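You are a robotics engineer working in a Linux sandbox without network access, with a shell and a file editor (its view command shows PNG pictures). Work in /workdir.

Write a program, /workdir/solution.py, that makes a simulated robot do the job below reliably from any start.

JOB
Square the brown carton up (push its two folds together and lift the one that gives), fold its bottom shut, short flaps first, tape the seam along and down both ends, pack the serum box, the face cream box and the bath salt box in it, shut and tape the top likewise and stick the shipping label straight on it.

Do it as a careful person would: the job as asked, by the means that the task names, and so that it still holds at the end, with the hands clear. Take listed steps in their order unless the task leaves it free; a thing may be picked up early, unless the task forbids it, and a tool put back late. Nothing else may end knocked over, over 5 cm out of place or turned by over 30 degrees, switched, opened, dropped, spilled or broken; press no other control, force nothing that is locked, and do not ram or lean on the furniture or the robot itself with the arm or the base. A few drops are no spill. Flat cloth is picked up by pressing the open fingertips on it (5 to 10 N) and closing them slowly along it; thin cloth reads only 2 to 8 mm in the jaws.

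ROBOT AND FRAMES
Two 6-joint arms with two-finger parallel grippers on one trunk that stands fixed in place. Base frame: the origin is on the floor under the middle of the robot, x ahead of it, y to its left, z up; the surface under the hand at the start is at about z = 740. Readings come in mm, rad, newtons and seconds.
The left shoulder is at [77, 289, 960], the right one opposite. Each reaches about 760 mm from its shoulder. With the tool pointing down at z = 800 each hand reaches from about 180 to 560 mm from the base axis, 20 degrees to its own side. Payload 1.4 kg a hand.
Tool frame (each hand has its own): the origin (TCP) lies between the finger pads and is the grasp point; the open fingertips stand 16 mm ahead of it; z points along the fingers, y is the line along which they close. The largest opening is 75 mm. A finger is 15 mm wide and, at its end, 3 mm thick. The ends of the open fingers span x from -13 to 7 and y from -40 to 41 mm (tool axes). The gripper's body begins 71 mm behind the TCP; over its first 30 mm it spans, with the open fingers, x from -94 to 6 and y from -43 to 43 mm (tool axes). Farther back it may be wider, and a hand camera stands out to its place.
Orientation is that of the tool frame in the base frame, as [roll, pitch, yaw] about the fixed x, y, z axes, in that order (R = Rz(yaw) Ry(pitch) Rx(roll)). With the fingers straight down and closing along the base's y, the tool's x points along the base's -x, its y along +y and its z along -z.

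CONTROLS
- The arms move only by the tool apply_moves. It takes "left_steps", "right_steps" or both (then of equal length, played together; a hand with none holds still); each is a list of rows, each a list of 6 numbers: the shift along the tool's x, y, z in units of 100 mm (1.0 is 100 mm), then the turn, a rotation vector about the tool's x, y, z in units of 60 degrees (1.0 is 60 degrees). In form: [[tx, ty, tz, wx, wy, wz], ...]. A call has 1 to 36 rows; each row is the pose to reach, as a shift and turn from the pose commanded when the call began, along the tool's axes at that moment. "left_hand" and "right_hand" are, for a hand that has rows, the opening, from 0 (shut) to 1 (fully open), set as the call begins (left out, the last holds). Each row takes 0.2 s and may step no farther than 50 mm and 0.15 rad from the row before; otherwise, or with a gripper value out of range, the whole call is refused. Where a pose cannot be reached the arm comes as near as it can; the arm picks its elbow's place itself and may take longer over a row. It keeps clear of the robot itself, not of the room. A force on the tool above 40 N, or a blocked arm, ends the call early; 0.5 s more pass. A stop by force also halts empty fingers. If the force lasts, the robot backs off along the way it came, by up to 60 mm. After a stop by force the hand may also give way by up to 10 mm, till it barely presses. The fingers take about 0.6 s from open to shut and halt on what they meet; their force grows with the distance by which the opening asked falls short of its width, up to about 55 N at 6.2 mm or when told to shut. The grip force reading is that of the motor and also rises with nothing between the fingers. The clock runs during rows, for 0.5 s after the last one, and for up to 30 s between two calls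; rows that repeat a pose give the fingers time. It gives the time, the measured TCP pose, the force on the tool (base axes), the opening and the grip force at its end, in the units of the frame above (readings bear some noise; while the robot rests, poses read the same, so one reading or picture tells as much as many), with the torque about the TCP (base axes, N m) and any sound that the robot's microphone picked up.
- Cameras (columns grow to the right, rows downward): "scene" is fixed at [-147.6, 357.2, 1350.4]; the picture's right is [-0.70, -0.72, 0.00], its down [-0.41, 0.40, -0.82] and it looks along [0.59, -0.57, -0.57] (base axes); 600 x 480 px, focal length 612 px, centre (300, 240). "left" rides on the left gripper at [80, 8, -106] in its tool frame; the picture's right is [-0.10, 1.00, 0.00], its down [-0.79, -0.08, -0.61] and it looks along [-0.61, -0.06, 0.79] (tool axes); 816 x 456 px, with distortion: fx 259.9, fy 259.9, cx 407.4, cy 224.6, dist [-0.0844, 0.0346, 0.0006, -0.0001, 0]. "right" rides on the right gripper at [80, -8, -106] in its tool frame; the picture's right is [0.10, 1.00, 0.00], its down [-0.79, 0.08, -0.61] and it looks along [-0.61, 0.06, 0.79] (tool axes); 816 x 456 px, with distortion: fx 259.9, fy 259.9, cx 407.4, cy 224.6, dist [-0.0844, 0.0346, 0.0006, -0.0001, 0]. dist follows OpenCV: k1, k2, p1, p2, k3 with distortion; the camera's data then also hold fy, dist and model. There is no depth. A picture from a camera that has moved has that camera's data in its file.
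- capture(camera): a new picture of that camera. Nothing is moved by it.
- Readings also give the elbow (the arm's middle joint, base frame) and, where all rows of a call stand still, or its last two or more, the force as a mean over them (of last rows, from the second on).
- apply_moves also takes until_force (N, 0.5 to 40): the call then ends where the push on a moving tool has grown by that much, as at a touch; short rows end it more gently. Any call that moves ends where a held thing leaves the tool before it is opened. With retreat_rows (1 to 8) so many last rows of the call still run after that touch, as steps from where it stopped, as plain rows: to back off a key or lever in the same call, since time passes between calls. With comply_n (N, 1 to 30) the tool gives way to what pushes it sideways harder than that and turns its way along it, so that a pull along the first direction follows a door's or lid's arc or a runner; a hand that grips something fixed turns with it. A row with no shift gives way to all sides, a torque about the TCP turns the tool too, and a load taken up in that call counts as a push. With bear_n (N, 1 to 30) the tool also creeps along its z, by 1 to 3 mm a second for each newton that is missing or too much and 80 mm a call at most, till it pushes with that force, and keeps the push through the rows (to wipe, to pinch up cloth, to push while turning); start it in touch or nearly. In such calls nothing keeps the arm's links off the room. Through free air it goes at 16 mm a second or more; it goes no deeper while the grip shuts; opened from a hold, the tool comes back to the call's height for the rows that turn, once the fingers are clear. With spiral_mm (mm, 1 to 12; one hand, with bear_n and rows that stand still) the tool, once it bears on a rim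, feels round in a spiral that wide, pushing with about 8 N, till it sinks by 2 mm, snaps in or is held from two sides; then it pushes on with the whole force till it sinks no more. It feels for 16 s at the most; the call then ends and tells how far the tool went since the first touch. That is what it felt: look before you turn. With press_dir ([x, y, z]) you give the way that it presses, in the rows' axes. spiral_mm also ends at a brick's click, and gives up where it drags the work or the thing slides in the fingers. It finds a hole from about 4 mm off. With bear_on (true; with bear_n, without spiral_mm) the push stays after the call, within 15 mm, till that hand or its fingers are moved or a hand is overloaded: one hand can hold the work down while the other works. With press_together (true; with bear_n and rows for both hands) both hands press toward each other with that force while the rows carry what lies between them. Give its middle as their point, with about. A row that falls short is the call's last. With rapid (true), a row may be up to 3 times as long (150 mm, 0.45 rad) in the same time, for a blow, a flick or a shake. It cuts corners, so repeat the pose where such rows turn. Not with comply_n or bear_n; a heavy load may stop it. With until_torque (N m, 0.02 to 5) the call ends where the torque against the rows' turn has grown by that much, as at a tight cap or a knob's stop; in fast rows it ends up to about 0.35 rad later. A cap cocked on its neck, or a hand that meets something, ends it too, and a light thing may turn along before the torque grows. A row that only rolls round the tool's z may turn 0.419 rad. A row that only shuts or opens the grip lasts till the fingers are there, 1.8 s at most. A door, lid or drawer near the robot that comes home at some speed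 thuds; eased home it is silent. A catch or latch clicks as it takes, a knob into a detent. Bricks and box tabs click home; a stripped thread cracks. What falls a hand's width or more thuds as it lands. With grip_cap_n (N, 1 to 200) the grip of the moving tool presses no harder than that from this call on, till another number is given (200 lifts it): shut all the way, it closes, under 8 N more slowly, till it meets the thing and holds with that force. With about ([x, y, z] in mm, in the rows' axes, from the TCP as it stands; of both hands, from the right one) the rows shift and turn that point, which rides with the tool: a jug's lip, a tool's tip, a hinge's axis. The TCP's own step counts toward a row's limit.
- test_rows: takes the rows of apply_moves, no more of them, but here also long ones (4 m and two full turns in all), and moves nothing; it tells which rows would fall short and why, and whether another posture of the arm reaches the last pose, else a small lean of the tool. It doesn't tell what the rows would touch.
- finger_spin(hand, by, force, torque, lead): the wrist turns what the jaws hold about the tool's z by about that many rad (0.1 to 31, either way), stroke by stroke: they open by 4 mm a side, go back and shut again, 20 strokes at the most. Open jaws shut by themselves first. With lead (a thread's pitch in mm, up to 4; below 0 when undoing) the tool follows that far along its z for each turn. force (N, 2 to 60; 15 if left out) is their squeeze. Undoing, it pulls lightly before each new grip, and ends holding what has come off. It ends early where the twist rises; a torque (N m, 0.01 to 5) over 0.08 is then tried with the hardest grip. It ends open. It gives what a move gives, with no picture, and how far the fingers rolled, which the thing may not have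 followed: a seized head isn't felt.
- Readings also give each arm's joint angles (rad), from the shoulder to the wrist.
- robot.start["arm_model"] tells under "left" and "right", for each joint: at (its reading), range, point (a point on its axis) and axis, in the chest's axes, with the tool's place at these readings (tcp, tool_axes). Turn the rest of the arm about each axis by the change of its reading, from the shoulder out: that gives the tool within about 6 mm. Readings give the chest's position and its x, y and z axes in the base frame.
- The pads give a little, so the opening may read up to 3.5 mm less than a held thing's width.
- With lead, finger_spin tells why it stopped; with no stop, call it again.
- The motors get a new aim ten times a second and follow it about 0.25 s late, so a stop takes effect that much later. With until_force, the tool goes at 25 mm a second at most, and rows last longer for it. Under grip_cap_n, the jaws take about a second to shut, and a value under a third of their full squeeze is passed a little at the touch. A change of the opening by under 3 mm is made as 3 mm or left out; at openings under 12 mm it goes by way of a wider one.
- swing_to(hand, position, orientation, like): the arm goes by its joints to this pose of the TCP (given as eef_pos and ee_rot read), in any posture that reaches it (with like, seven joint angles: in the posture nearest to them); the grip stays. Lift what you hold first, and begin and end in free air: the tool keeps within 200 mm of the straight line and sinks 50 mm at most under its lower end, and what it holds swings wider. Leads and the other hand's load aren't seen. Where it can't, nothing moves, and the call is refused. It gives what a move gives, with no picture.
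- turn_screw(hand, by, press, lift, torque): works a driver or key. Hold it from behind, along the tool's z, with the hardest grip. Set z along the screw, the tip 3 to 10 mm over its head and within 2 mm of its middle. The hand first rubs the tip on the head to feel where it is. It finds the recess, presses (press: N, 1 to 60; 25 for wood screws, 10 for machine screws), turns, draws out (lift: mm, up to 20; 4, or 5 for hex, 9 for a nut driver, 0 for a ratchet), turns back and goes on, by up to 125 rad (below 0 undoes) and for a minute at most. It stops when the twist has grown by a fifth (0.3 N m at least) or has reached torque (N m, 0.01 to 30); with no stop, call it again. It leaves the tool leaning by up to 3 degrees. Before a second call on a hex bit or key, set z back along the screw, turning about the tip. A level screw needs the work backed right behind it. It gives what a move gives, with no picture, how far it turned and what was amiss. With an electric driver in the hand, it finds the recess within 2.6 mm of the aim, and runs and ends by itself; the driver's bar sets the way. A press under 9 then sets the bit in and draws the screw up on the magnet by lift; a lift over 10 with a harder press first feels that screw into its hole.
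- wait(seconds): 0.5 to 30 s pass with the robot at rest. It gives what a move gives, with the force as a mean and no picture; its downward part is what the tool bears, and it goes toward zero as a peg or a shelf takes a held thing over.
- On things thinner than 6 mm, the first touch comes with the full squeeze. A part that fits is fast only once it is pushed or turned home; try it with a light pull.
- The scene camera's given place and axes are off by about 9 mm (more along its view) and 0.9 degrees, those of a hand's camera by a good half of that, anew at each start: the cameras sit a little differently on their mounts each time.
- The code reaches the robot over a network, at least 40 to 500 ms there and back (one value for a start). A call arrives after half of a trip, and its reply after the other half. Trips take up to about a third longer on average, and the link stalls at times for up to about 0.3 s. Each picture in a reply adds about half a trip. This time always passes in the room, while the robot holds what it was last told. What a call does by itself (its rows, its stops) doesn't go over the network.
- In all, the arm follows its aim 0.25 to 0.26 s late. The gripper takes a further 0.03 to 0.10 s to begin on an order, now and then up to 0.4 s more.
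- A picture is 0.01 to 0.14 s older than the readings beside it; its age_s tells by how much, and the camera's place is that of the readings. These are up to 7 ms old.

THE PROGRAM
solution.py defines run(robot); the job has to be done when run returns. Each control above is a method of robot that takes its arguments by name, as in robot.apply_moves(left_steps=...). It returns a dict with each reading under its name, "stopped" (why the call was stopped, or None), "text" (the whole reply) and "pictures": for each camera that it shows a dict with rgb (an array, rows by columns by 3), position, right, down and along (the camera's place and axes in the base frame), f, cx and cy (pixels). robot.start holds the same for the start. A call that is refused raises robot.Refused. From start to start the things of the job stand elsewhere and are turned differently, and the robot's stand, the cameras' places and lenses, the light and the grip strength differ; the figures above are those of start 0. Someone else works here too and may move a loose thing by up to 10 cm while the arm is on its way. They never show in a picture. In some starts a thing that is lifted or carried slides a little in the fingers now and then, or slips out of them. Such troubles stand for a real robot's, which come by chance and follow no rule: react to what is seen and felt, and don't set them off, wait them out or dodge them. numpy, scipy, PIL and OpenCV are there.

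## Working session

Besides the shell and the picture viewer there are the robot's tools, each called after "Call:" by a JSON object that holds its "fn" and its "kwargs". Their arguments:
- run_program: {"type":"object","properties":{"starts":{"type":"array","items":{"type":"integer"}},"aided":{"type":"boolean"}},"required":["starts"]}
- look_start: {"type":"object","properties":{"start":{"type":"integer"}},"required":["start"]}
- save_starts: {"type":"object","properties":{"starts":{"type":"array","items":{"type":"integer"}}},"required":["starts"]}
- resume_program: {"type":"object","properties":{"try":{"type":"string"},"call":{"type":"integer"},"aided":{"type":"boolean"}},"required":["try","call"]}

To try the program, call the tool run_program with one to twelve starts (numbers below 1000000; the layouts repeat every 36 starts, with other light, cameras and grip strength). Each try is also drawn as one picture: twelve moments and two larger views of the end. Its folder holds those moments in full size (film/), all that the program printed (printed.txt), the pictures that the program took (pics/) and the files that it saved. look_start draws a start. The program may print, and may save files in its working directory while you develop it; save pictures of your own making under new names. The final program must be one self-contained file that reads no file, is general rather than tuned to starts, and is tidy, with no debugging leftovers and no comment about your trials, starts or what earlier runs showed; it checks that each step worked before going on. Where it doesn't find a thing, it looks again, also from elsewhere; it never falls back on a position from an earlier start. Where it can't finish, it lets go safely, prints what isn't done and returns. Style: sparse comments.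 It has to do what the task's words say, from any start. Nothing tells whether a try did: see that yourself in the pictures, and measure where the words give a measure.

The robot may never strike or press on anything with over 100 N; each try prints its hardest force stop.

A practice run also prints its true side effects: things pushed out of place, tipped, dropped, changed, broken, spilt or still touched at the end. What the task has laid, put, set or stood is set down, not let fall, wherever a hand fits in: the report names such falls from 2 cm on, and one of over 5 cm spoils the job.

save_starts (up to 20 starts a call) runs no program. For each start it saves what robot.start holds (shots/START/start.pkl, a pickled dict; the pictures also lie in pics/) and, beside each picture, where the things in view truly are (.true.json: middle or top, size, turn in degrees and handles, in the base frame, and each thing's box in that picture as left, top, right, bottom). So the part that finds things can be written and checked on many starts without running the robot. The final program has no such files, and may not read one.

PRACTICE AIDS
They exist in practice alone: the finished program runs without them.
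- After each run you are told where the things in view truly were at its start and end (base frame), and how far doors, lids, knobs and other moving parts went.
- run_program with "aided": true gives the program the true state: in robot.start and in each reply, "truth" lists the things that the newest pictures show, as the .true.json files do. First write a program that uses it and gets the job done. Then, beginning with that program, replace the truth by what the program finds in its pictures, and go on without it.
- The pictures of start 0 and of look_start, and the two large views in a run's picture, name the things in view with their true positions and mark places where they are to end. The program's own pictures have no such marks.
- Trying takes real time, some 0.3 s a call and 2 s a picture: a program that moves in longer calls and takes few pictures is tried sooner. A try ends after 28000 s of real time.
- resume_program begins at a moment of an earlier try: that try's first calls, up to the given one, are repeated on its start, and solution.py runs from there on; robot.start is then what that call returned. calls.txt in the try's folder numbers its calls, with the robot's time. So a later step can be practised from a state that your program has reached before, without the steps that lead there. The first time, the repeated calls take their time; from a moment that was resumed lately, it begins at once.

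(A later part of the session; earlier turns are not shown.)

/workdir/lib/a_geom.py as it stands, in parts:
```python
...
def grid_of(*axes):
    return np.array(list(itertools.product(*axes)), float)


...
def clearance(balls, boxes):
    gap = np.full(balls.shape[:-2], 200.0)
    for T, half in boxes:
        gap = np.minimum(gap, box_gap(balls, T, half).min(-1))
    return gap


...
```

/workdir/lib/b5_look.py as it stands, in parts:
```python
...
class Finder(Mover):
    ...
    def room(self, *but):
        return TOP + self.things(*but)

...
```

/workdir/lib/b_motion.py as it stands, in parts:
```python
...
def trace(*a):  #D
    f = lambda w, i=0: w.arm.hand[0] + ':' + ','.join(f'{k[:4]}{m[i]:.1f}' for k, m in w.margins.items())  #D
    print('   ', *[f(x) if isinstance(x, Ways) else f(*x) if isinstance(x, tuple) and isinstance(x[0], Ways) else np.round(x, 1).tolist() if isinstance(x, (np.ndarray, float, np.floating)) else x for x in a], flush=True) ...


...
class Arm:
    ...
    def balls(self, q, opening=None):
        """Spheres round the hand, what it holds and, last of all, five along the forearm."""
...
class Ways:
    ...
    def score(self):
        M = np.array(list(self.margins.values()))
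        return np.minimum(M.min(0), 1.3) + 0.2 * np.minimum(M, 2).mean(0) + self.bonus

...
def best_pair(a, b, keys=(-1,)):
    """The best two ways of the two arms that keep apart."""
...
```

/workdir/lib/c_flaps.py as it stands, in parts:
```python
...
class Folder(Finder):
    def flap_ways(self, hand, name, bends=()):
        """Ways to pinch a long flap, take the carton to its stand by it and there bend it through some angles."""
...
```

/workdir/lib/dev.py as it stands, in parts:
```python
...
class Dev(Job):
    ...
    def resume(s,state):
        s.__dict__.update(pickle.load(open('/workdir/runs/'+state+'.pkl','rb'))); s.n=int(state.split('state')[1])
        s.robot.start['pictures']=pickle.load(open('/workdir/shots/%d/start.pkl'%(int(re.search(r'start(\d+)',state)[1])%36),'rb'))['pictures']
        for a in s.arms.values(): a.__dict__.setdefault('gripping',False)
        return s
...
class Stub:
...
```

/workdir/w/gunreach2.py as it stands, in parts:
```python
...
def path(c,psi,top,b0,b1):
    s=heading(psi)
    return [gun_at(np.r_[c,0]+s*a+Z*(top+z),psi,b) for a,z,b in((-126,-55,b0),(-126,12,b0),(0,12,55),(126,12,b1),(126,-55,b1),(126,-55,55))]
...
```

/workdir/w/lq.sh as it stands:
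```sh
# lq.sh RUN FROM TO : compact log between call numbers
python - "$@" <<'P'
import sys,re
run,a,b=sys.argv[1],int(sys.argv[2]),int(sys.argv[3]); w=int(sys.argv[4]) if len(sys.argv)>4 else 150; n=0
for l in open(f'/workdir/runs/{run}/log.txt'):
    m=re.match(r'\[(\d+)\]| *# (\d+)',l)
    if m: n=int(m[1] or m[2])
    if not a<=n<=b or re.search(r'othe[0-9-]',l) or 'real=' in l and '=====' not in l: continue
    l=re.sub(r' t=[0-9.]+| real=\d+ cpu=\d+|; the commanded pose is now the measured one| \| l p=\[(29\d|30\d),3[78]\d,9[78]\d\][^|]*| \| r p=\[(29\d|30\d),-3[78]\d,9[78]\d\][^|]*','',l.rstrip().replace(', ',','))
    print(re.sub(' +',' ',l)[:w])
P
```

```bash
cd /workdir; bash w/lq.sh 091_start17 85 230 170 | grep -v "^ way"
```

```text
[85] track Carton [471,-219,-48,1,-1,-2,-14,-12] err [4,-2,0,1,-1,-2,-2,0] 0.56 173 1
 pair 108 l:reac1.5,trun7.6,flap1.8,room4.8 r:reac0.4,trun13.2,flap0.8,room4.5
[88] confirm [0,-1,0] 0.5 134 true [-4,2,0]
[89] in | l p=[373,-162,893] e=[2,-3,6]/1 W=[0,0,-3] o=74.9 | r p=[514,-321,891] e=[-2,1,0]/1 W=[0,-1,-2] o=74.6
[90] pinched | l p=[372,-161,890] e=[1,-2,3]/1 W=[0,0,-3] o=16.1 | r p=[518,-322,889] e=[3,0,-1]/1 W=[-1,0,-1] o=15.1
[95] track Carton [474,-222,-47,1,89,91,-12,-12] err [3,-3,0,0,0,0,-1,0] 0.45 194 5
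[97] confirm [10,-13,-1] 0.58 18 true [-3,3,0]
[99] flap held | l p=[470,-87,973] e=[-1,0,-3]/1 W=[-1,1,1] o=2.6
[101] creased | l p=[416,-135,920] e=[0,2,-3]/1 W=[1,-1,-8] o=2.6
[107] track Carton [476,-219,-47,2,88,92,-13,48] err [6,0,1,1,-1,1,-1,2] 0.62 178 1
[110] confirm [-10,10,0] 0.67 22 true [-6,0,-1]
[112] flap held | l p=[338,-203,977] e=[0,0,1]/0 W=[0,0,0] o=2.6
[114] creased | l p=[390,-150,919] e=[-1,2,-4]/0 W=[2,-3,-8] o=2.6
[120] track Carton [473,-222,-46,3,90,91,46,46] err [0,-5,1,1,0,0,0,-1] 0.44 171 5
[120] ===== taping its bottom
[122] spot gun 50 [357,-683,21] err [5,-1,1] [0.67,32.0,0.4]
[124] gun gripped| r p=[313,-718,761] e=[1,0,-1]/0 W=[0,0,0] o=21.8
[127] confirm [-4,7,0] 0.63 58 true [0,5,-1]
[128] halfway | l p=[417,-164,945] e=[-1,1,-3]/1 W=[0,0,-7] o=74.9 | r p=[314,-716,840] e=[2,2,-2]/1 W=[-1,0,0] o=21.8
[129] held | l p=[419,-165,928] e=[1,0,-4]/0 W=[-1,1,-9] o=26.3 | r p=[314,-716,840] e=[2,2,-2]/1 W=[-1,0,0] o=21.8
[131] roller 154 3 -74 beta 86 skew 0 0 F [0,-1,1]
[132] roller 100 -2 -67 beta 89 skew 0 1 F [-4,0,0]
 RETRY the carton is not where the roller meets it
[144] track Sealed [463,-200,-43,0,90,90,90,90] err [3,-2,1,-2,1,-1,37,37] 0.65 144 1
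 TRUTH USED
[144] TAPE [0.0,0.0,0.0]
[146] spot gun 50 [361,-680,21] err [6,-1,1] [0.69,34.0,0.4]
[148] gun gripped| r p=[317,-715,762] e=[2,0,0]/0 W=[0,0,0] o=21.8
[151] confirm [-3,-1,-1] 0.72 56 true [-2,1,0]
[152] halfway | l p=[405,-143,946] e=[-2,2,-4]/1 W=[0,0,-7] o=74.6 | r p=[317,-713,840] e=[1,2,-2]/1 W=[-1,0,0] o=21.8
[153] held | l p=[403,-141,930] e=[-4,4,-4]/2 W=[0,-1,-12] o=25.5 | r p=[317,-713,840] e=[1,2,-2]/1 W=[-1,0,0] o=21.8
[155] roller 157 4 -74 beta 85 skew 1 0 F [0,-1,1]
[156] roller 119 1 -62 beta 86 skew 0 0 F [-5,0,0]
[157] heard: rip roller 119 1 -19 beta 85 skew 0 0 F [-5,0,1]
[158] heard: rip roller 39 -5 10 beta 88 skew 0 1 F [-1,0,-7]
[161] beside | l p=[473,-110,922] e=[1,1,-8]/1 W=[0,1,-12] o=0.0 | r p=[514,-240,1125] e=[-1,-2,-7]/1 W=[-1,0,-7] o=21.8
[163] heard: rip,rip,rip,rip roller -144 0 -13 beta 37 skew 0 0 F [1,1,0]
[164] heard: rip roller -121 -10 -10 beta 35 skew -1 1 F [5,1,-1]
[165] heard: rip roller -118 -3 -77 beta 37 skew -1 0 F [5,1,-1]
 # 166 heard: snap
[166] heard: snap roller -165 2 26 beta 60 skew 0 -1 F [0,-1,0]
[173] spot gun 50 [355,-679,21] err [4,-1,1] [0.67,34.0,0.41]
[176] track Sealed [466,-202,-42,0,90,90,90,90] err [0,-3,-1,-2,0,-1,0,0] 0.62 148 1
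[176] TAPE [1.0,1.0,0.0]
[176] ===== turning it upright
 lying [460.0,-210.0,-65.0] 1.2
[179] confirm [-3,-1,-1] 0.6 114 true [-1,1,0]
[181] pinch | l p=[342,-151,872] e=[2,2,1]/1 W=[4,-5,-1] o=0.0 | r p=[519,-327,862] e=[-1,3,-3]/1 W=[-4,2,1] o=0.0
[182] lying | l p=[404,-96,878] e=[-1,0,-1]/0 W=[2,-4,0] o=0.0 | r p=[497,-330,876] e=[-3,2,-2]/1 W=[-2,4,0] o=0.0
[186] track Lying [456,-217,-65,-2,1,4,6,-4] err [0,-2,0,0,0,4,4,-5] 0.62 119 1
[188] confirm [-4,-1,0] 0.47 52 true [0,2,0]
[190] gripped| r p=[377,-273,936] e=[8,2,17]/4 W=[0,0,-4] o=3.1
[191] stands| r p=[528,-189,905] e=[-1,-4,6]/1 W=[0,2,-5] o=2.9
[196] track Carton [468,-221,-48,-3,2,-1,0,1] err [4,2,0,0,1,-1,-1,0] 0.69 113 1
[196] ===== packing the boxes
 pair 64 l:reac3.9,trun12.5,cart1.4,room4.1 r:reac1.7,trun7.0,cart3.2,room4.8
[200] confirm [-1,-1,0] 0.52 68 true [-4,-2,0]
[204] led | l p=[515,-140,895] e=[-1,-2,1]/1 W=[0,1,0] o=2.9 | r p=[406,-280,893] e=[-1,0,-1]/0 W=[0,0,0] o=2.9
 TRUE lying True
[209] track Carton [442,-155,-74,-7,2,-1,-12,-12] err None 0.19 89 4
 TRUE lying True
[212] track Carton [369,-196,-91,-1,106,106,0,108] err None 0.1 205 4
 TRUE lying True
[215] track Carton [367,-66,-91,-2,3,95,-19,61] err None 0.1 270 4
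 RETRY the carton is not to be seen
 # 217 heard: thud
[221] spot bath salt box 130 [504,76,79] err [0,-1,0] [0.54,43.0,0.93]
 TRUE lying True
[224] track Carton [361,-167,-80,1,94,104,-7,-17] err None 0.17 134 4
 TRUE lying True
[227] track Carton [368,-343,-90,-3,105,106,-2,108] err None 0.12 205 4
 TRUE lying True
[230] track Carton [362,-68,-80,1,14,10,-3,-9] err None 0.26 247 4
packing the boxes failed: the carton is not to be seen
[230] ===== letting go
```

```bash
cd /workdir/w; cat > t_x.py <<'P'
import sys,pickle,cv2,numpy as np
sys.path.insert(0,'/workdir/lib'); from dev import *
for st in ('091_start5/state95','091_start23/state105','091_start9/state90'):
    j=Dev(Stub()).resume(st); c=j.carton
    print(st,R0(c.state),'stand',j.stand)
    grid = np.r_[grid_of(range(-75, 76, 25), (52,), range(-60, 61, 15), (1, -1)), grid_of((-101,), (56,), (-90, -70, -50), (1, -1))]
    W=[j.flap_ways(FOLDER[k],k,(-17,-35,-35,-12)) for k in 'BF']
    for w in W:
        print(len(w.T))
        for i in range(min(7,len(w.T))): trace(grid[w.index[i]],round(w.score()[i],2),(w,i))
    best_pair(*W,(0,1,2))
    for b in j.clutter: print('   clutter',R0(b[0]),R0(b[2])) if np.linalg.norm(b[0][:2]-c.centre)<330 else None
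P
python t_x.py
```

```text
091_start5/state95 [470, -218, -48, 4, 1, 0, 0, -4] stand [ 470. -218.  -48.]
10
    [-75.0, 52.0, -60.0, 1.0] -1.0 l:reac3.9,trun13.2,cart0.1,room-0.3
    [-101.0, 56.0, -50.0, 1.0] -1.0 l:reac3.6,trun13.2,cart-0.1,room-0.2
    [-101.0, 56.0, -90.0, 1.0] -1.0 l:reac1.3,trun6.6,cart-0.0,room2.3
    [-101.0, 56.0, -70.0, 1.0] -1.0 l:reac4.0,trun10.3,cart-0.2,room1.0
    [0.0, 52.0, -60.0, 1.0] -1.0 l:reac2.6,trun13.2,cart0.9,room-0.7
    [-25.0, 52.0, -60.0, 1.0] -1.1 l:reac4.0,trun13.2,cart1.7,room-0.7
    [-50.0, 52.0, -60.0, 1.0] -1.2 l:reac4.0,trun13.2,cart0.8,room-0.6
41
    [0.0, 52.0, -30.0, -1.0] 1.2 r:reac1.2,trun7.7,cart2.1,room7.4
    [25.0, 52.0, -30.0, -1.0] 1.2 r:reac1.3,trun8.5,cart1.7,room7.1
    [-25.0, 52.0, -45.0, -1.0] 1.1 r:reac1.5,trun5.7,cart2.9,room7.8
    [50.0, 52.0, -30.0, -1.0] 1.1 r:reac1.4,trun9.1,cart2.2,room6.6
    [-25.0, 52.0, -60.0, -1.0] 1.0 r:reac1.6,trun3.8,cart1.5,room7.4
    [-25.0, 52.0, -30.0, -1.0] 1.0 r:reac1.1,trun6.9,cart3.2,room7.6
    [75.0, 52.0, -30.0, -1.0] 1.0 r:reac1.5,trun9.7,cart1.9,room6.2
    pair 82 l:reac3.9,trun13.2,cart0.1,room-0.3 r:reac1.2,trun7.7,cart2.1,room7.4Traceback (most recent call last):
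  File "/workdir/w/t_x.py", line 11, in <module>
    best_pair(*W,(0,1,2))
    ~~~~~~~~~^^^^^^^^^^^^
  File "/workdir/lib/b_motion.py", line 166, in best_pair
    raise Failed("the hands cannot get there")
b_motion.Failed: the hands cannot get there
```

```bash
cd /workdir; bash w/lq.sh 091_start8 28 132 190 | grep -v "^ way" | head -70; cat lib/h_square.py
```

```text
[28] ===== squaring the carton up
 parking [375.0,-593.4,30.0] 2.2
[30] spot gun 50 [567,-509,17] err [11,-1,1] [0.7,44.0,0.82]
[32] gun gripped| r p=[499,-550,762] e=[3,0,0]/0 W=[0,0,0] o=21.8
[39] spot gun 50 [374,-592,30] err [13,-1,0] [0.75,46.0,0.77]
 stand [470.0,-218.0,-48.0] [106.0,85.2,63.7,44.8]
 flat [526.1,-102.9,-115.7] [513.0,-140.0,-74.0] 1.4
 lying [480.0,-210.0,-65.0] 1.2
 restow bath salt box left [475.0,160.0,0.0]
[41] spot bath salt box 50 [509,123,26] err [0,4,0] [0.87,18.0,0.83]
[43] grip | l p=[508,125,767] e=[-1,2,-2]/0 W=[-1,0,1] o=49.5
[47] down | l p=[471,161,766] e=[-4,1,-3]/1 W=[0,0,-1] o=49.5
 pair 219 l:reac3.7,trun10.6,room3.5,slop3.4 r:reac2.4,trun8.8,room4.4,slop3.7
[52] spot flat carton 50 [525,-99,-113] err [-1,0,2] [0.39,88.0,0.25]
[55] spot flat carton 130 [527,-102,-116] err None [0.75,136.0,0.39]
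[58] dragged | l p=[466,-56,768] e=[2,16,0]/3 W=[0,-3,-8] o=0.0 | r p=[547,-352,769] e=[-25,4,1]/5 W=[3,-1,-8] o=0.0
[59] further | l p=[458,-77,768] e=[-3,11,0]/3 W=[1,-3,-8] o=0.0 | r p=[575,-355,756] e=[-23,6,-12]/6 W=[2,-1,-4] o=0.0
[60] further | l p=[462,-73,767] e=[-5,9,-1]/2 W=[1,-2,-8] o=0.0 | r p=[585,-357,762] e=[-12,6,-6]/3 W=[2,-1,-6] o=0.0
[61] further | l p=[462,-74,767] e=[-7,7,-1]/2 W=[1,-2,-8] o=0.0 | r p=[620,-361,796] e=[34,1,28]/9 W=[-3,0,-10] o=0.0
[62] further | l p=[472,-69,768] e=[1,9,0]/2 W=[1,-2,-8] o=0.0 | r p=[573,-367,785] e=[37,-10,17]/9 W=[-4,1,-7] o=0.0
[66] spot flat carton 130 [512,-138,-84] err None [0.67,144.0,0.39]
[69] spot flat carton 50 [521,-138,-83] err [12,-2,0] [0.48,85.0,0.11]
[72] touch | l p=[497,-4,758] e=[-2,14,4]/3 W=[2,-8,-9] o=0.0 | r p=[534,-387,758] e=[-2,12,-1]/2 W=[-1,3,0] o=0.0
[74] shove 30 23 | l p=[496,-4,758] e=[-1,0,0]/1 W=[0,-6,-4] o=0.0 | r p=[531,-352,850] e=[0,3,-1]/0 W=[-1,6,-1] o=0.0
[76] astride | l p=[497,-3,758] e=[0,1,0]/1 W=[0,-1,-4] o=0.0 | r p=[531,-350,818] e=[1,-1,3]/1 W=[0,0,-1] o=74.9
[77] 99 | l p=[497,-2,758] e=[0,2,0]/1 W=[0,-2,-4] o=0.0 | r p=[515,-191,901] e=[3,-2,3]/1 W=[-1,2,-8] o=74.9
[80] 136 | l p=[481,124,906] e=[-2,-1,-2]/1 W=[0,0,1] o=0.0 | r p=[500,-132,857] e=[-4,-7,3]/1 W=[2,2,-10] o=74.9
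[85] track Lying [505,-138,-85,-1,0,1,13,-2] err [4,-1,0,0,0,0,13,-2] 0.4 163 4
[85] spot flat carton 130 [646,-196,-85] err [144,-59,-1] [0.3,140.0,0.14]
 TRUTH USED
[88] spot flat carton 50 [538,-160,-93] err [36,-22,-8] [0.28,92.0,0.04]
[91] spot flat carton 130 [538,-205,5] err [45,-60,90] [0.3,126.0,0.12]
 TRUTH USED
 MOVED the flat carton has moved
[94] spot flat carton 50 [477,-157,-96] err [-40,-167,-3] [0.39,69.0,0.07]
[98] spot flat carton 130 [506,-140,88] err [-10,-149,-179] [0.45,122.0,0.14]
[102] spot flat carton 200 [646,-110,-182] err [130,-119,-90] [0.39,142.0,0.18]
 TRUTH USED
 MOVED the flat carton has moved
 RETRY the hand cannot get there
[108] spot flat carton 130 [642,-102,-181] err [126,-111,-89] [0.39,142.0,0.17]
 TRUTH USED
 RETRY the hand cannot get there
[113] spot flat carton 130 [647,-105,-182] err [131,-114,-90] [0.4,138.0,0.17]
 TRUTH USED
 RETRY the hand cannot get there
[118] spot flat carton 130 [641,-103,-181] err [125,-112,-89] [0.42,139.0,0.17]
 TRUTH USED
squaring the carton up failed: it did not work in several tries
[118] ===== letting go
[120] ===== setting the box down
[120] ===== laying the tape gun down
[120] ===== putting the tape gun back
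[122] spot gun 50 [371,-594,30] err [11,-3,0] [0.73,41.0,0.76]
[124] gun gripped| r p=[309,-647,762] e=[-1,2,0]/1 W=[0,0,0] o=21.8
[131] spot gun 50 [556,-510,19] err [10,-4,0] [0.64,41.0,0.76]
[131] ===== clearing the hands
not done: squaring the carton up,folding its bottom shut,taping its bottom,turning it upright,packing the boxes,folding its top shut,taping its top,sticking the label on
from g_pack import *


# ---------------------------------------------------------------- squaring the carton up

FLAT_BALLS = ground_balls(-110, 260, -126, 126)
RISING_ANGLES = np.array([0.0, 30, 60, 99])
# The fold's angle and the push on it, along and down. Past upright, only the push down keeps the carton from sliding.
CREASING = np.array([[80, 3.2, 1.5], [90, 2.8, 4], [99, 1.9, 7.5], [108, 1, 7], [117, 0.3, 6.5], [126, 0, 6], [136, 0, 6.5]])
OVER = np.array([14.0, 0, 56])


def backing_poses():
    """The left fingertips on the table at the near fold, in the flat carton's frame."""
    tilt, pitch, twist = grid_of((32, 40), (0, 12), (-15, 0, 15)).T
    R = rot(Z, twist) @ rot(X, pitch) @ rot(Y, -tilt) @ frame(-Z, -Y)
    return touching(np.array([[-134.0, 0, 35], [-112, 0, 0]]), Z, R[:, None]), -0.01 * (tilt + pitch + np.abs(twist))


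FOLD_TURNS = grid_of((0, 12, 24, 34), (-12, 0, 12))
AT_FOLD = (rot(Z, FOLD_TURNS[:, 1]) @ rot(X, FOLD_TURNS[:, 0]))[:, None] @ frame(-Z, -Y)


def lifting_poses(angles):
    """The shut right fingertips at the far fold as it rises."""
    a = np.radians(angles)
    tips = np.c_[112 + 150 * np.cos(a) + np.interp(angles, [0, 15], [0, 3]), 0 * a, np.maximum(150 * np.sin(a) - 2.5, 2)]
    return touching(tips, Z, np.broadcast_to(AT_FOLD, (len(AT_FOLD), len(a), 3, 3)))


def straddling_poses(angles):
    """The open right hand astride that fold, one finger behind it and one on top."""
    a, R = np.radians(angles), rot(Y, 18) @ AT_FOLD
    behind = np.c_[114 + 150 * np.cos(a) - 23 / np.tan(np.maximum(a, 1.25)), 0 * a, 150 * np.sin(a) - 19]
    outer = np.sign(R[..., :1, 1]) * R[..., 1]
    return touching(behind - 37.5 * outer, Z, np.broadcast_to(R, (len(R), len(a), 3, 3)))


def between(a, b, steps):
    """Places of the flat carton on its way from a to each of b, turning about its middle."""
    a, b = (np.r_["-1", p[..., :2] + 75 * heading(p[..., 2])[..., :2], p[..., 2:]] for p in (a, b))
    P = a + np.linspace(0, 1, steps)[:, None] * (b - a)[..., None, :]
    return P - 75 * heading(P[..., 2])


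class Squarer(Packer):
    def square_ways(self, places, *but):
        ways = []
        rising = np.concatenate([lifting_poses(RISING_ANGLES), shifted(straddling_poses(np.array([26.0, 80, 136])), np.outer([1, 0, 0], OVER))], 1)
        for arm, (local, bonus) in ((self.left, backing_poses()), (self.right, (rising, -0.01 * np.abs(FOLD_TURNS).sum(1)))):
            T = (placed(places)[..., None, None, :, :] @ local).reshape(-1, local.shape[1], 4, 4)
            w = Ways(arm, T, 0.0, len(T))
            w.bonus, w.size = bonus[w.index % len(local)], len(local)
            ways.append(w.clear("room", self.things("flat carton", *but), 20, slice(2)))
        return ways

    def flat_margins(self, P, *but):
        """How well the carton can be squared up at each of these places."""
        support = np.minimum(P[:, 0] - 85, np.minimum(P[:, 0] - 135 * heading(P[:, 2])[:, 0], P[:, 0] + 200 * heading(P[:, 2])[:, 0]) - 10)
        room = clearance(moved_balls(placed(P), ground_balls(-175, 100, -126, 126, 55)), self.things("flat carton", *but))
        return np.min([w.by_group(len(P), w.size) for w in self.square_ways(P, *but)] + [1 + (support - self.edge) / 30, room / 15], 0)

    def tip_margin(self, p, *but):
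        return self.tip_ways(p, ON_FLAPS, "flat carton", *but).margin() + 0.2

    def flat_place(self):
        """The best place for squaring the carton up and tipping it, and its margin."""
        now, best = self.places["flat carton"], np.array([480.0, -240, -82])
        for steps in (grid_of(range(-50, 51, 25), range(-125, 151, 25), range(-16, 17, 8)), grid_of(*[range(-16, 17, 8)] * 2, range(-6, 7, 3))):
            P = np.r_[[now], best + steps]
            path = moved_balls(placed(between(now, P, 5)), FLAT_BALLS)
            gaps = clearance(path, self.things(*MOVABLE))
            margin = np.minimum(self.flat_margins(P, *SIZES), 1 + np.min(gaps - np.minimum(gaps[:, :1], 20), 1) / 18)
            in_the_way = sum(clearance(path, [outline(name, self.places[name])]).min(1) < 10 for name in SIZES)
            in_the_way += sum(np.linalg.norm(P[:, :2] - 170 * heading(P[:, 2])[:, :2] - self.places[name][:2], axis=1) < 105 for name in SIZES)
            cost = 0.03 * in_the_way + np.linalg.norm((P - now) * [1, 1, 2], axis=1) / 2000 + np.abs(P[:, 2] + 75) / 400
            cost[0] -= 0.15
            short = np.argsort(cost - np.minimum(margin, 1.05))[:40]
            margin[short] = np.minimum(margin[short], [self.tip_margin(p, *SIZES) for p in P[short]])
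            i = short[np.argmin((cost - np.minimum(margin, 1.05))[short])]
            best = P[i]
        trace('flat', now, best, margin[i])  #D
        return best, margin[i]

    def drag_ways(self, hand, path, spots):
        points = [(placed(path) @ np.r_[u, v, 11, 1])[:, :3] for u, v in spots]
        w = Ways(self.arms[hand], np.concatenate([fingertip_paths(p, np.tile(Z, (len(p), 1)), facing=0.6) for p in points]))
        w.bonus -= 0.8 * w.T[:, 0, 2, 2]
        return w.clear("room", self.things("flat carton"), 20).slope([outline("flat carton", p) for p in path], range(len(path)), 0.1)

    def drag(self, goal):
        """Slides the flat carton under the fingertips: with both hands, which turns it too, or else with the right."""
        now = self.places["flat carton"]
        path = between(now, goal, 4)
        ways = [self.drag_ways("left", path, [(-75, -25), (-75, 25), (-30, 0)]), self.drag_ways("right", path, [(225, 0), (170, 0)])]
        if min(w.margin() for w in ways) > 0.35:
            paths = dict(zip(HANDS, best_pair(*ways, (0, -1))))
        else:
            path = between(now, path[-1] + 75 * (heading(goal[2]) - heading(now[2])) + (now - goal) * Z, 4)
            paths = dict(right=self.drag_ways("right", path, [(75, 0)]).best())
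        above = {"left": resting_pose("left"), **{h: shifted(T[0], 45 * Z) for h, T in paths.items()}}
        self.approach("flat carton", lambda: self.travel(self.around(), dict.fromkeys(paths, 0), **above), list(paths), 25)
        self.go(mm=12, rows=3, **{h: [T[0], (T[0], -6 * Z)] for h, T in paths.items()})
        pull = {h: 3 * unit(T[-1][:3, 3] - T[0][:3, 3] + 1e-3) for h, T in paths.items()}
        self.go(mm=14, hold=2, **{h: [(K, pull[h] - 6 * Z) for K in T[1:-1]] + [(T[-1], -6 * Z)] for h, T in paths.items()})
        self.show('dragged')  #D
        for _ in range(4):
            behind = {h: (put(T[-1], TIP) - put(self.arms[h].at, TIP)) * [1, 1, 0] for h, T in paths.items()}
            if max(map(np.linalg.norm, behind.values())) < 5:
                break
            self.go(rows=3, hold=1, **{h: (shifted(self.arms[h].goal, d), -6 * Z) for h, d in behind.items()})
            self.show('further')  #D
        self.places["flat carton"] = path[-1]
        self.go(rows=2, **{h: [self.arms[h].at, shifted(T[-1], 45 * Z)] for h, T in paths.items()})

    def arrange(self):
        """Makes room: the gun and the boxes go aside, and the flat carton to where both hands reach its folds."""
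        self.leftmost = max(self.places[name][1] for name in SIZES)
        self.gun_home = self.places["gun"]
        self.move_gun(self.parking())
        self.choose_stand()
        (goal, margin), now = self.flat_place(), self.places["flat carton"]
        zone = lambda p, middle, half: (placed(p) @ pose([*middle, 0]), np.array([*half, 60.0]))
        zones = [zone(goal, (-160, 0), (88, 95)), zone(goal, (50, 0), (225, 140)), zone(self.stand, (0, 0), (150, 115)),
                 zone(self.lying_place(*MOVABLE), (0, -32), (150, 130))]
        self.clear_away(zones + [zone(p, (75, 0), (193, 134)) for p in between(now, goal, 5)[1:]])

        def fits(least):
            p = self.places["flat carton"]
            return np.linalg.norm((p - goal) * [1, 1, 2]) < 9 or min(self.flat_margins(p[None])[0], self.tip_margin(p)) > least

        self.persist(lambda: self.drag(goal), lambda: self.locate("flat carton"), lambda: fits(min(0.7, 0.6 * margin)), 4, lambda: fits(0))

    def crack(self, back, lifted, u):
        """Pushes the folds together in short shoves, ever harder, until the far one gives and rises along its arc."""
        fold = pose(self.right.at[:3, 3], lifted(0)[:3, :3])
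        slip = (fold[:3, 3] - lifted(0)[:3, 3]) @ u * u
        backing = lambda force: (back, force * u - (4 + force / 8) * Z)
        shove = lambda force, lift: (shifted(fold, lift * Z), (0.5 + force * lift / 370) * Z - force * u)
        width = apart(self.left.at, self.right.at)[0]
        self.go(rows=2, left=[backing(8), backing(13)], right=[shove(8, 8), shove(13, 18)])
        for peak, rows in ((30, 2), (32, 3), (34, 3)):
            steps = [(0.75 * peak, 22), *[(peak, lift) for lift in np.linspace(27, 33, rows)], (12, 38)]
            self.go(mm=20, left=[backing(force) for force, _ in steps] + [backing(7), backing(7)],
                    right=[shove(*step) for step in steps] + [(shifted(lifted(a), slip), self.raising(a, u, 7)) for a in (24, 40)])
            narrower = width - apart(self.left.at, self.right.at)[0]
            self.show(f'shove {peak} {narrower:.0f}')  #D
            if narrower > 48:
                raise Failed("the fingers slip off the fold")
            if narrower > 16:
                return slip
            self.go(rows=3, left=backing(13), right=shove(13, 18))
        self.go(rows=2, left=[backing(5)], right=[shove(5, 0), fold])
        raise Failed("the folds do not give")

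    @staticmethod
    def raising(angle, u, force):
        return -force * unit(u * (220 + 150 * np.cos(np.radians(angle))) + 150 * np.sin(np.radians(angle)) * Z)

    def square(self):
        """Pushes the two folds together, lifts the far one and takes it past upright, since the creases spring back."""
        flat = self.carton is None
        place, first = (self.places["flat carton"], 0.0) if flat else (self.carton.state[:3], 90 - self.carton.shear)
        F, u = placed(place), heading(place[2])
        left, right = self.square_ways(place[None])
        above, back = left.best()
        right.best()
        lifted, astride = (lambda angle, poses=poses: F @ poses(np.array([angle], float))[right.index[0], 0] for poses in (lifting_poses, straddling_poses))
        over = lambda: shifted(astride(max(first - 10, 12)), spun(F, OVER))
        near = dict(left=above, right=shifted(lifted(0), 24 * u + 35 * Z) if flat else over())
        go = lambda: self.travel(self.around(), dict(left=0, right=0 if flat else 75), **near)
        self.approach("flat carton", go, HANDS, 7) if flat else self.approach_carton(go, HANDS)
        self.go(mm=14, left=shifted(back, 8 * Z - 22 * u), right=shifted(near["right"], -27 * flat * Z))
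        self.go(mm=4, left=[shifted(back, -22 * u), (shifted(back, -22 * u), -4 * Z)], right=shifted(near["right"], -35 * flat * Z))
        if flat:
            self.go(rows=4, hold=1, left=(back, 4 * u - 5 * Z), right=(lifted(0), -5 * u))
            self.show('touch')  #D
            back = pose(self.left.at[:3, 3], back[:3, :3])
            F, first = shifted(F, self.crack(back, lifted, u)), 36.0
            self.carton = Lying(np.r_[F[:2, 3], place[2]], ON_FLAPS)
            del self.places["flat carton"]
            self.go(left=(back, 2 * u - 4 * Z), right=[(lifted(a), self.raising(a, u, 3)) for a in (55, 70, 85, 99)] +
                    [shifted(lifted(a), 6 * u) for a in (85, 70, 55, 42)] + [shifted(lifted(first), 25 * u), over()])
        self.go(rows=2, grips=dict(right=75), left=(back, 2 * u - 4 * Z), right=[over(), shifted(over(), -OVER[2] * Z)])
        self.show('astride')  #D
        keys = [(astride(angle), -along * u - down * Z) for angle, along, down in CREASING]
        self.go(mm=20, right=[(astride(a), self.raising(a, u, 2.5)) for a in np.arange(max(first - 8, 14), 75, 12)] + [k for k in keys[:3]])
        self.show('99')  #D
        self.go(left=[shifted(back, 10 * Z - 10 * u), shifted(back, 70 * Z - 55 * u), shifted(back, 150 * Z - 130 * u)])
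        self.go(mm=14, right=keys[3:-1])
        self.go(mm=5, hold=1, right=keys[-1])
        self.show('136')  #D
        self.call("wait", seconds=self.creasing)
        self.creasing += 8
        self.go(mm=20, right=[(T, 0.6 * force) for T, force in keys[-2:2:-1]] + [astride(97), shifted(astride(92), 20 * u + 55 * Z)])

    def track_squared(self):
        c = self.carton
        if c is None:
            return self.locate("flat carton")
        views = self.sight(corners(*c.bulk()[0], 25))
        self.carton, share, _ = self.likeliest(views, [c, *c.variants()], 80, 15)
        if share < 0.4:
            self.places["flat carton"], self.carton = c.state[:3], None
            if not self.spot("flat carton", views, 130, 30):
                self.carton = Lying(self.places.pop("flat carton"), ON_FLAPS)
                self.track()

    def square_up(self):
        self.arrange()
        self.creasing = 9.0
        self.persist(self.square, self.track_squared, lambda: self.carton and self.carton.shear < 4)
        self.stand_up()
```

```bash
cd /workdir/w; cat > t_x.py <<'P'
import sys,pickle,cv2,numpy as np
sys.path.insert(0,'/workdir/lib'); from dev import *
for st in ('091_start5/state95','091_start23/state105','091_start9/state90'):
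    j=Dev(Stub()).resume(st); c=j.carton
    print(st,R0(c.state),'stand',j.stand)
    grid = np.r_[grid_of(range(-75, 76, 25), (52,), range(-60, 61, 15), (1, -1)), grid_of((-101,), (56,), (-90, -70, -50), (1, -1))]
    w=j.flap_ways('left','B',(-17,-35,-35,-12))
    print(len(w.T))
    for i in range(min(10,len(w.T))): trace(grid[w.index[i]],round(w.score()[i],2),(w,i))
    for b in j.room():
        g=clearance(w.balls[0],[b]).min()
        if g<90: print('   near',round(float(g)),R0(b[0][:3,3]),R0(b[1]))
P
python t_x.py; grep -n "def clutter" -A32 ../lib/b3_find.py; cat ../lib/a_geom.py | sed -n 120,210p
```

```text
091_start5/state95 [470, -218, -48, 4, 1, 0, 0, -4] stand [ 470. -218.  -48.]
10
    [-75.0, 52.0, -60.0, 1.0] -1.0 l:reac3.9,trun13.2,cart0.1,room-0.3
    [-101.0, 56.0, -50.0, 1.0] -1.0 l:reac3.6,trun13.2,cart-0.1,room-0.2
    [-101.0, 56.0, -90.0, 1.0] -1.0 l:reac1.3,trun6.6,cart-0.0,room2.3
    [-101.0, 56.0, -70.0, 1.0] -1.0 l:reac4.0,trun10.3,cart-0.2,room1.0
    [0.0, 52.0, -60.0, 1.0] -1.0 l:reac2.6,trun13.2,cart0.9,room-0.7
    [-25.0, 52.0, -60.0, 1.0] -1.1 l:reac4.0,trun13.2,cart1.7,room-0.7
    [-50.0, 52.0, -60.0, 1.0] -1.2 l:reac4.0,trun13.2,cart0.8,room-0.6
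    [-75.0, 52.0, -45.0, 1.0] -1.2 l:reac3.6,trun13.2,cart0.6,room-0.6
    [-50.0, 52.0, -45.0, 1.0] -1.2 l:reac0.9,trun13.2,cart2.1,room-0.7
    [25.0, 52.0, -60.0, 1.0] -1.7 l:reac-0.2,trun13.2,cart-1.0,room-0.7
   near -7 [796, -164, 740] [151, 232, 296]
091_start23/state105 [500, -276, -44, 15, -2, -4, -3, 3] stand [ 458. -258.  -51.]
10
    [-101.0, 56.0, -90.0, 1.0] -0.2 l:reac1.8,trun8.0,cart0.6,room3.4
    [-101.0, 56.0, -70.0, 1.0] -0.3 l:reac4.4,trun11.2,cart0.5,room4.9
    [-101.0, 56.0, -50.0, 1.0] -0.3 l:reac0.6,trun13.2,cart0.4,room4.9
    [-75.0, 52.0, -60.0, 1.0] -0.3 l:reac2.6,trun13.2,cart0.2,room4.9
    [-50.0, 52.0, -60.0, 1.0] -0.7 l:reac-0.2,trun13.2,cart0.8,room5.0
    [-25.0, 52.0, -60.0, 1.0] -3.6 l:reac-3.0,trun13.2,cart0.7,room4.8
    [-25.0, 52.0, -45.0, -1.0] -4.8 l:reac-4.2,trun13.2,cart-0.5,room3.8
    [-50.0, 52.0, -45.0, -1.0] -4.9 l:reac-4.2,trun13.2,cart-0.1,room3.9
    [-75.0, 52.0, -45.0, -1.0] -5.0 l:reac-4.2,trun13.2,cart-0.0,room4.0
    [-101.0, 56.0, -50.0, -1.0] -5.1 l:reac-4.2,trun12.4,cart0.0,room4.0
   near 86 [541, 3, 778] [74, 60, 38]
091_start9/state90 [488, -205, -38, 4, 2, -5, 0, -3] stand [ 470. -218.  -48.]
10
    [-25.0, 52.0, -60.0, 1.0] 1.0 l:reac4.2,trun13.2,cart1.6,room6.8
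    [-50.0, 52.0, -45.0, 1.0] 1.0 l:reac1.3,trun13.2,cart1.9,room6.8
    [0.0, 52.0, -60.0, 1.0] 0.8 l:reac3.2,trun13.2,cart1.0,room6.2
    [-50.0, 52.0, -60.0, 1.0] 0.2 l:reac4.1,trun12.8,cart0.6,room7.4
    [-75.0, 52.0, -45.0, 1.0] 0.0 l:reac3.7,trun13.2,cart0.5,room7.4
    [-75.0, 52.0, -60.0, 1.0] -0.4 l:reac4.1,trun11.6,cart0.2,room7.3
    [-101.0, 56.0, -50.0, 1.0] -0.7 l:reac3.7,trun11.9,cart-0.0,room7.6
    [-101.0, 56.0, -70.0, 1.0] -0.8 l:reac3.9,trun9.4,cart-0.1,room6.7
    [-101.0, 56.0, -90.0, 1.0] -1.0 l:reac1.4,trun6.4,cart-0.1,room5.0
    [25.0, 52.0, -60.0, 1.0] -1.5 l:reac0.4,trun13.2,cart-1.0,room5.6
236:def clutter(views, cloud, known, edge):
237-    """Boxes round whatever else stands on the table."""
238-    res = 5.0
239-    xs, ys = np.arange(edge + 20, 1000, res), np.arange(-750, 600, res)
240-    tiles = [v.from_above(xs, ys, TABLE + 10, [(T, half * [1.1, 1.1, 2.2]) for T, half in known]) for v in views]
241-    odd = sum(valid * (np.linalg.norm(c[..., :2], axis=-1) > 0.13) for c, valid in tiles) / (sum(valid for _, valid in tiles) + 1) > 0.55
242-    cells = np.stack(np.broadcast_arrays(xs[:, None], ys[None], TABLE + 5, 25.0), -1)[..., None, :]
243-    odd = cv2.morphologyEx((odd & (clearance(cells, known) > 0)).astype(np.uint8), cv2.MORPH_OPEN, np.ones((3, 3)))
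244-    count, labels = cv2.connectedComponents(cv2.morphologyEx(odd, cv2.MORPH_CLOSE, np.ones((5, 5))))
245-    boxes = []
246-    for k in range(1, count):
247-        if (labels == k).sum() * res ** 2 > 9000:
248-            (x, y), size, yaw = cv2.minAreaRect(cells[labels == k][:, 0, :2].astype(np.float32))
249-            T, half = box([x, y, TABLE], rot(Z, yaw), np.r_[np.array(size) / 2 + 5, 400])
250-            heights = cloud[box_gap(np.c_[cloud, 0 * cloud[:, 0]], T, half) < 0, 2] - TABLE
251-            half[2] = max(90, 1.3 * np.percentile(heights, 90) if len(heights) > 20 else 0)
252-            boxes.append((T, half))
253-    return boxes

def nominal_mount(hand):
    return pose([79.5, 7.7 * SIDE[hand], -106.0], frame([-0.6092, -0.0597 * SIDE[hand], 0.7908], [-0.0975 * SIDE[hand], 0.9952, 0.0]))


def links(hand, q):
    """Points on the six joint axes, the axes, and the tool's pose."""
    s = SIDE[hand]
    q1, q2, q3, q4, q5, q6 = (np.asarray(q)[..., i, None] for i in range(6))
    e = np.cos(q1) * X - s * np.sin(q1) * Y
    n = np.cos(q1) * Y + s * np.sin(q1) * X
    along = lambda a: np.sin(a) * e + np.cos(a) * Z
    shoulder = root(hand) + 20.0 * e
    elbow = shoulder + UPPER * along(q2)
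    wrist = elbow + FORE * along(q2 + q3 - FORE_BEND)
    d = along(q2 + q3 + q4)
    centre = wrist + WRIST * d
    b = s * (q5 - np.pi / 2)
    z, y0 = np.cos(b) * d + np.sin(b) * n, np.cos(b) * n - np.sin(b) * d
    k = np.cross(n, d)
    x = np.cos(q6) * k - s * np.sin(q6) * y0
    T = pose(centre + HAND_LEN * z + HAND_OFF * x, np.stack([x, np.cross(z, x), z], -1))
    points = np.stack([root(hand) + 0 * e, shoulder, elbow, wrist, centre, centre], -2)
    return points, np.stack([-s * Z + 0 * e, n, n, n, -s * k, -s * z], -2), T


def fk(hand, q):
    return links(hand, q)[2]


def ik(hand, T):
    """Joint angles for a tool pose, and the reach to spare in units of 100 mm."""
    s = SIDE[hand]
    x, z = T[..., :3, 0], T[..., :3, 2]
    v = T[..., :3, 3] - HAND_LEN * z - HAND_OFF * x - root(hand)
    yaw = np.arctan2(v[..., 1], v[..., 0])
    e, n = heading(np.degrees(yaw)), heading(np.degrees(yaw) + 90)
    b = np.arcsin(np.clip(dot(z, n), -1, 1))
    a4 = np.arctan2(dot(z, e), z[..., 2]) % (2 * np.pi)
    d = np.sin(a4)[..., None] * e + np.cos(a4)[..., None] * Z
    r, h = dot(v, e) - 20.0 - WRIST * np.sin(a4), v[..., 2] - WRIST * np.cos(a4)
    reach = np.hypot(r, h)
    bend = np.arccos(np.clip((reach ** 2 - UPPER ** 2 - FORE ** 2) / (2 * UPPER * FORE), -1, 1))
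    q2 = np.arctan2(r, h) - np.arctan2(FORE * np.sin(bend), UPPER + FORE * np.cos(bend))
    q3 = bend + FORE_BEND
    y0 = np.cos(b)[..., None] * n - np.sin(b)[..., None] * d
    roll = np.arctan2(dot(x, y0), dot(x, np.cross(y0, z)))
    return np.stack([-s * yaw, q2, q3, a4 - q2 - q3, np.pi / 2 + s * b, -s * roll], -1), (UPPER + FORE - 4.0 - reach) / 100.0


def hand_balls(opening):
    """Spheres (x, y, z, radius) round the hand in its tool frame; the first four are the fingertips."""
    finger = [(7, 2, 16), (-5, 2, 16), (7, 6, -10), (-22, 6, -10), (8, 15, -32), (-42, 15, -28), (-66, 20, -39),
              (-92, 24, -45), (8, 25, -60), (-42, 25, -60), (-92, 24, -65)]
    balls = [(x, s * (opening / 2 + y), z, 0) for x, y, z in finger for s in (-1, 1)]
    balls += [(x, y, -85, 15) for x in (-8, -44, -80) for y in (-32, 0, 32)]
    balls += [(-44, 0, -120, 36), (-44, 0, -166, 46), (85, 0, -122, 24), (50, 0, -125, 9), (20, 0, -125, 9)]
    return np.array(balls, float)


def box(p, R, half):
    return pose(p, R), np.asarray(half, float)


def corners(T, half, more):
    """Points round a box that is widened by more."""
    return put(T, np.r_[grid_of((-1, 0, 1), (-1, 0, 1), (1,)), grid_of((-1, 1), (-1, 1), (-1,))] * (half + [more, more, 0]))


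def box_gap(balls, T, half):
    d = np.abs((balls[..., :3] - T[:3, 3].astype(np.float32)) @ T[:3, :3].astype(np.float32)) - half.astype(np.float32)
    out = np.maximum(d, 0)
    return np.sqrt(np.einsum("...i,...i", out, out)) + np.minimum(np.maximum(np.maximum(d[..., 0], d[..., 1]), d[..., 2]), 0) - balls[..., 3]


def clearance(balls, boxes):
    gap = np.full(balls.shape[:-2], 200.0)
    for T, half in boxes:
        gap = np.minimum(gap, box_gap(balls, T, half).min(-1))
    return gap


def ball_gap(A, B):
    a, b = A[..., :3] - np.float32([400, 0, 900]), B[..., :3] - np.float32([400, 0, 900])
    d2 = dot(a, a)[..., :, None] + dot(b, b)[..., None, :] - 2 * a @ np.swapaxes(b, -1, -2)
    return (np.sqrt(np.maximum(d2, 0)) - A[..., :, None, 3] - B[..., None, :, 3]).min((-1, -2))


TRUNK = [box([0, 0, z - 200], np.eye(3), [x, 360, 200]) for x, z in ((160, 870), (140, 910))]
TRUNK += [box([60, y, 950], np.eye(3), [75, 60, 60]) for y in (-300, 300)]
TOP = [box([600, 0, TABLE - 50], np.eye(3), [450, 1200, 50])]
```

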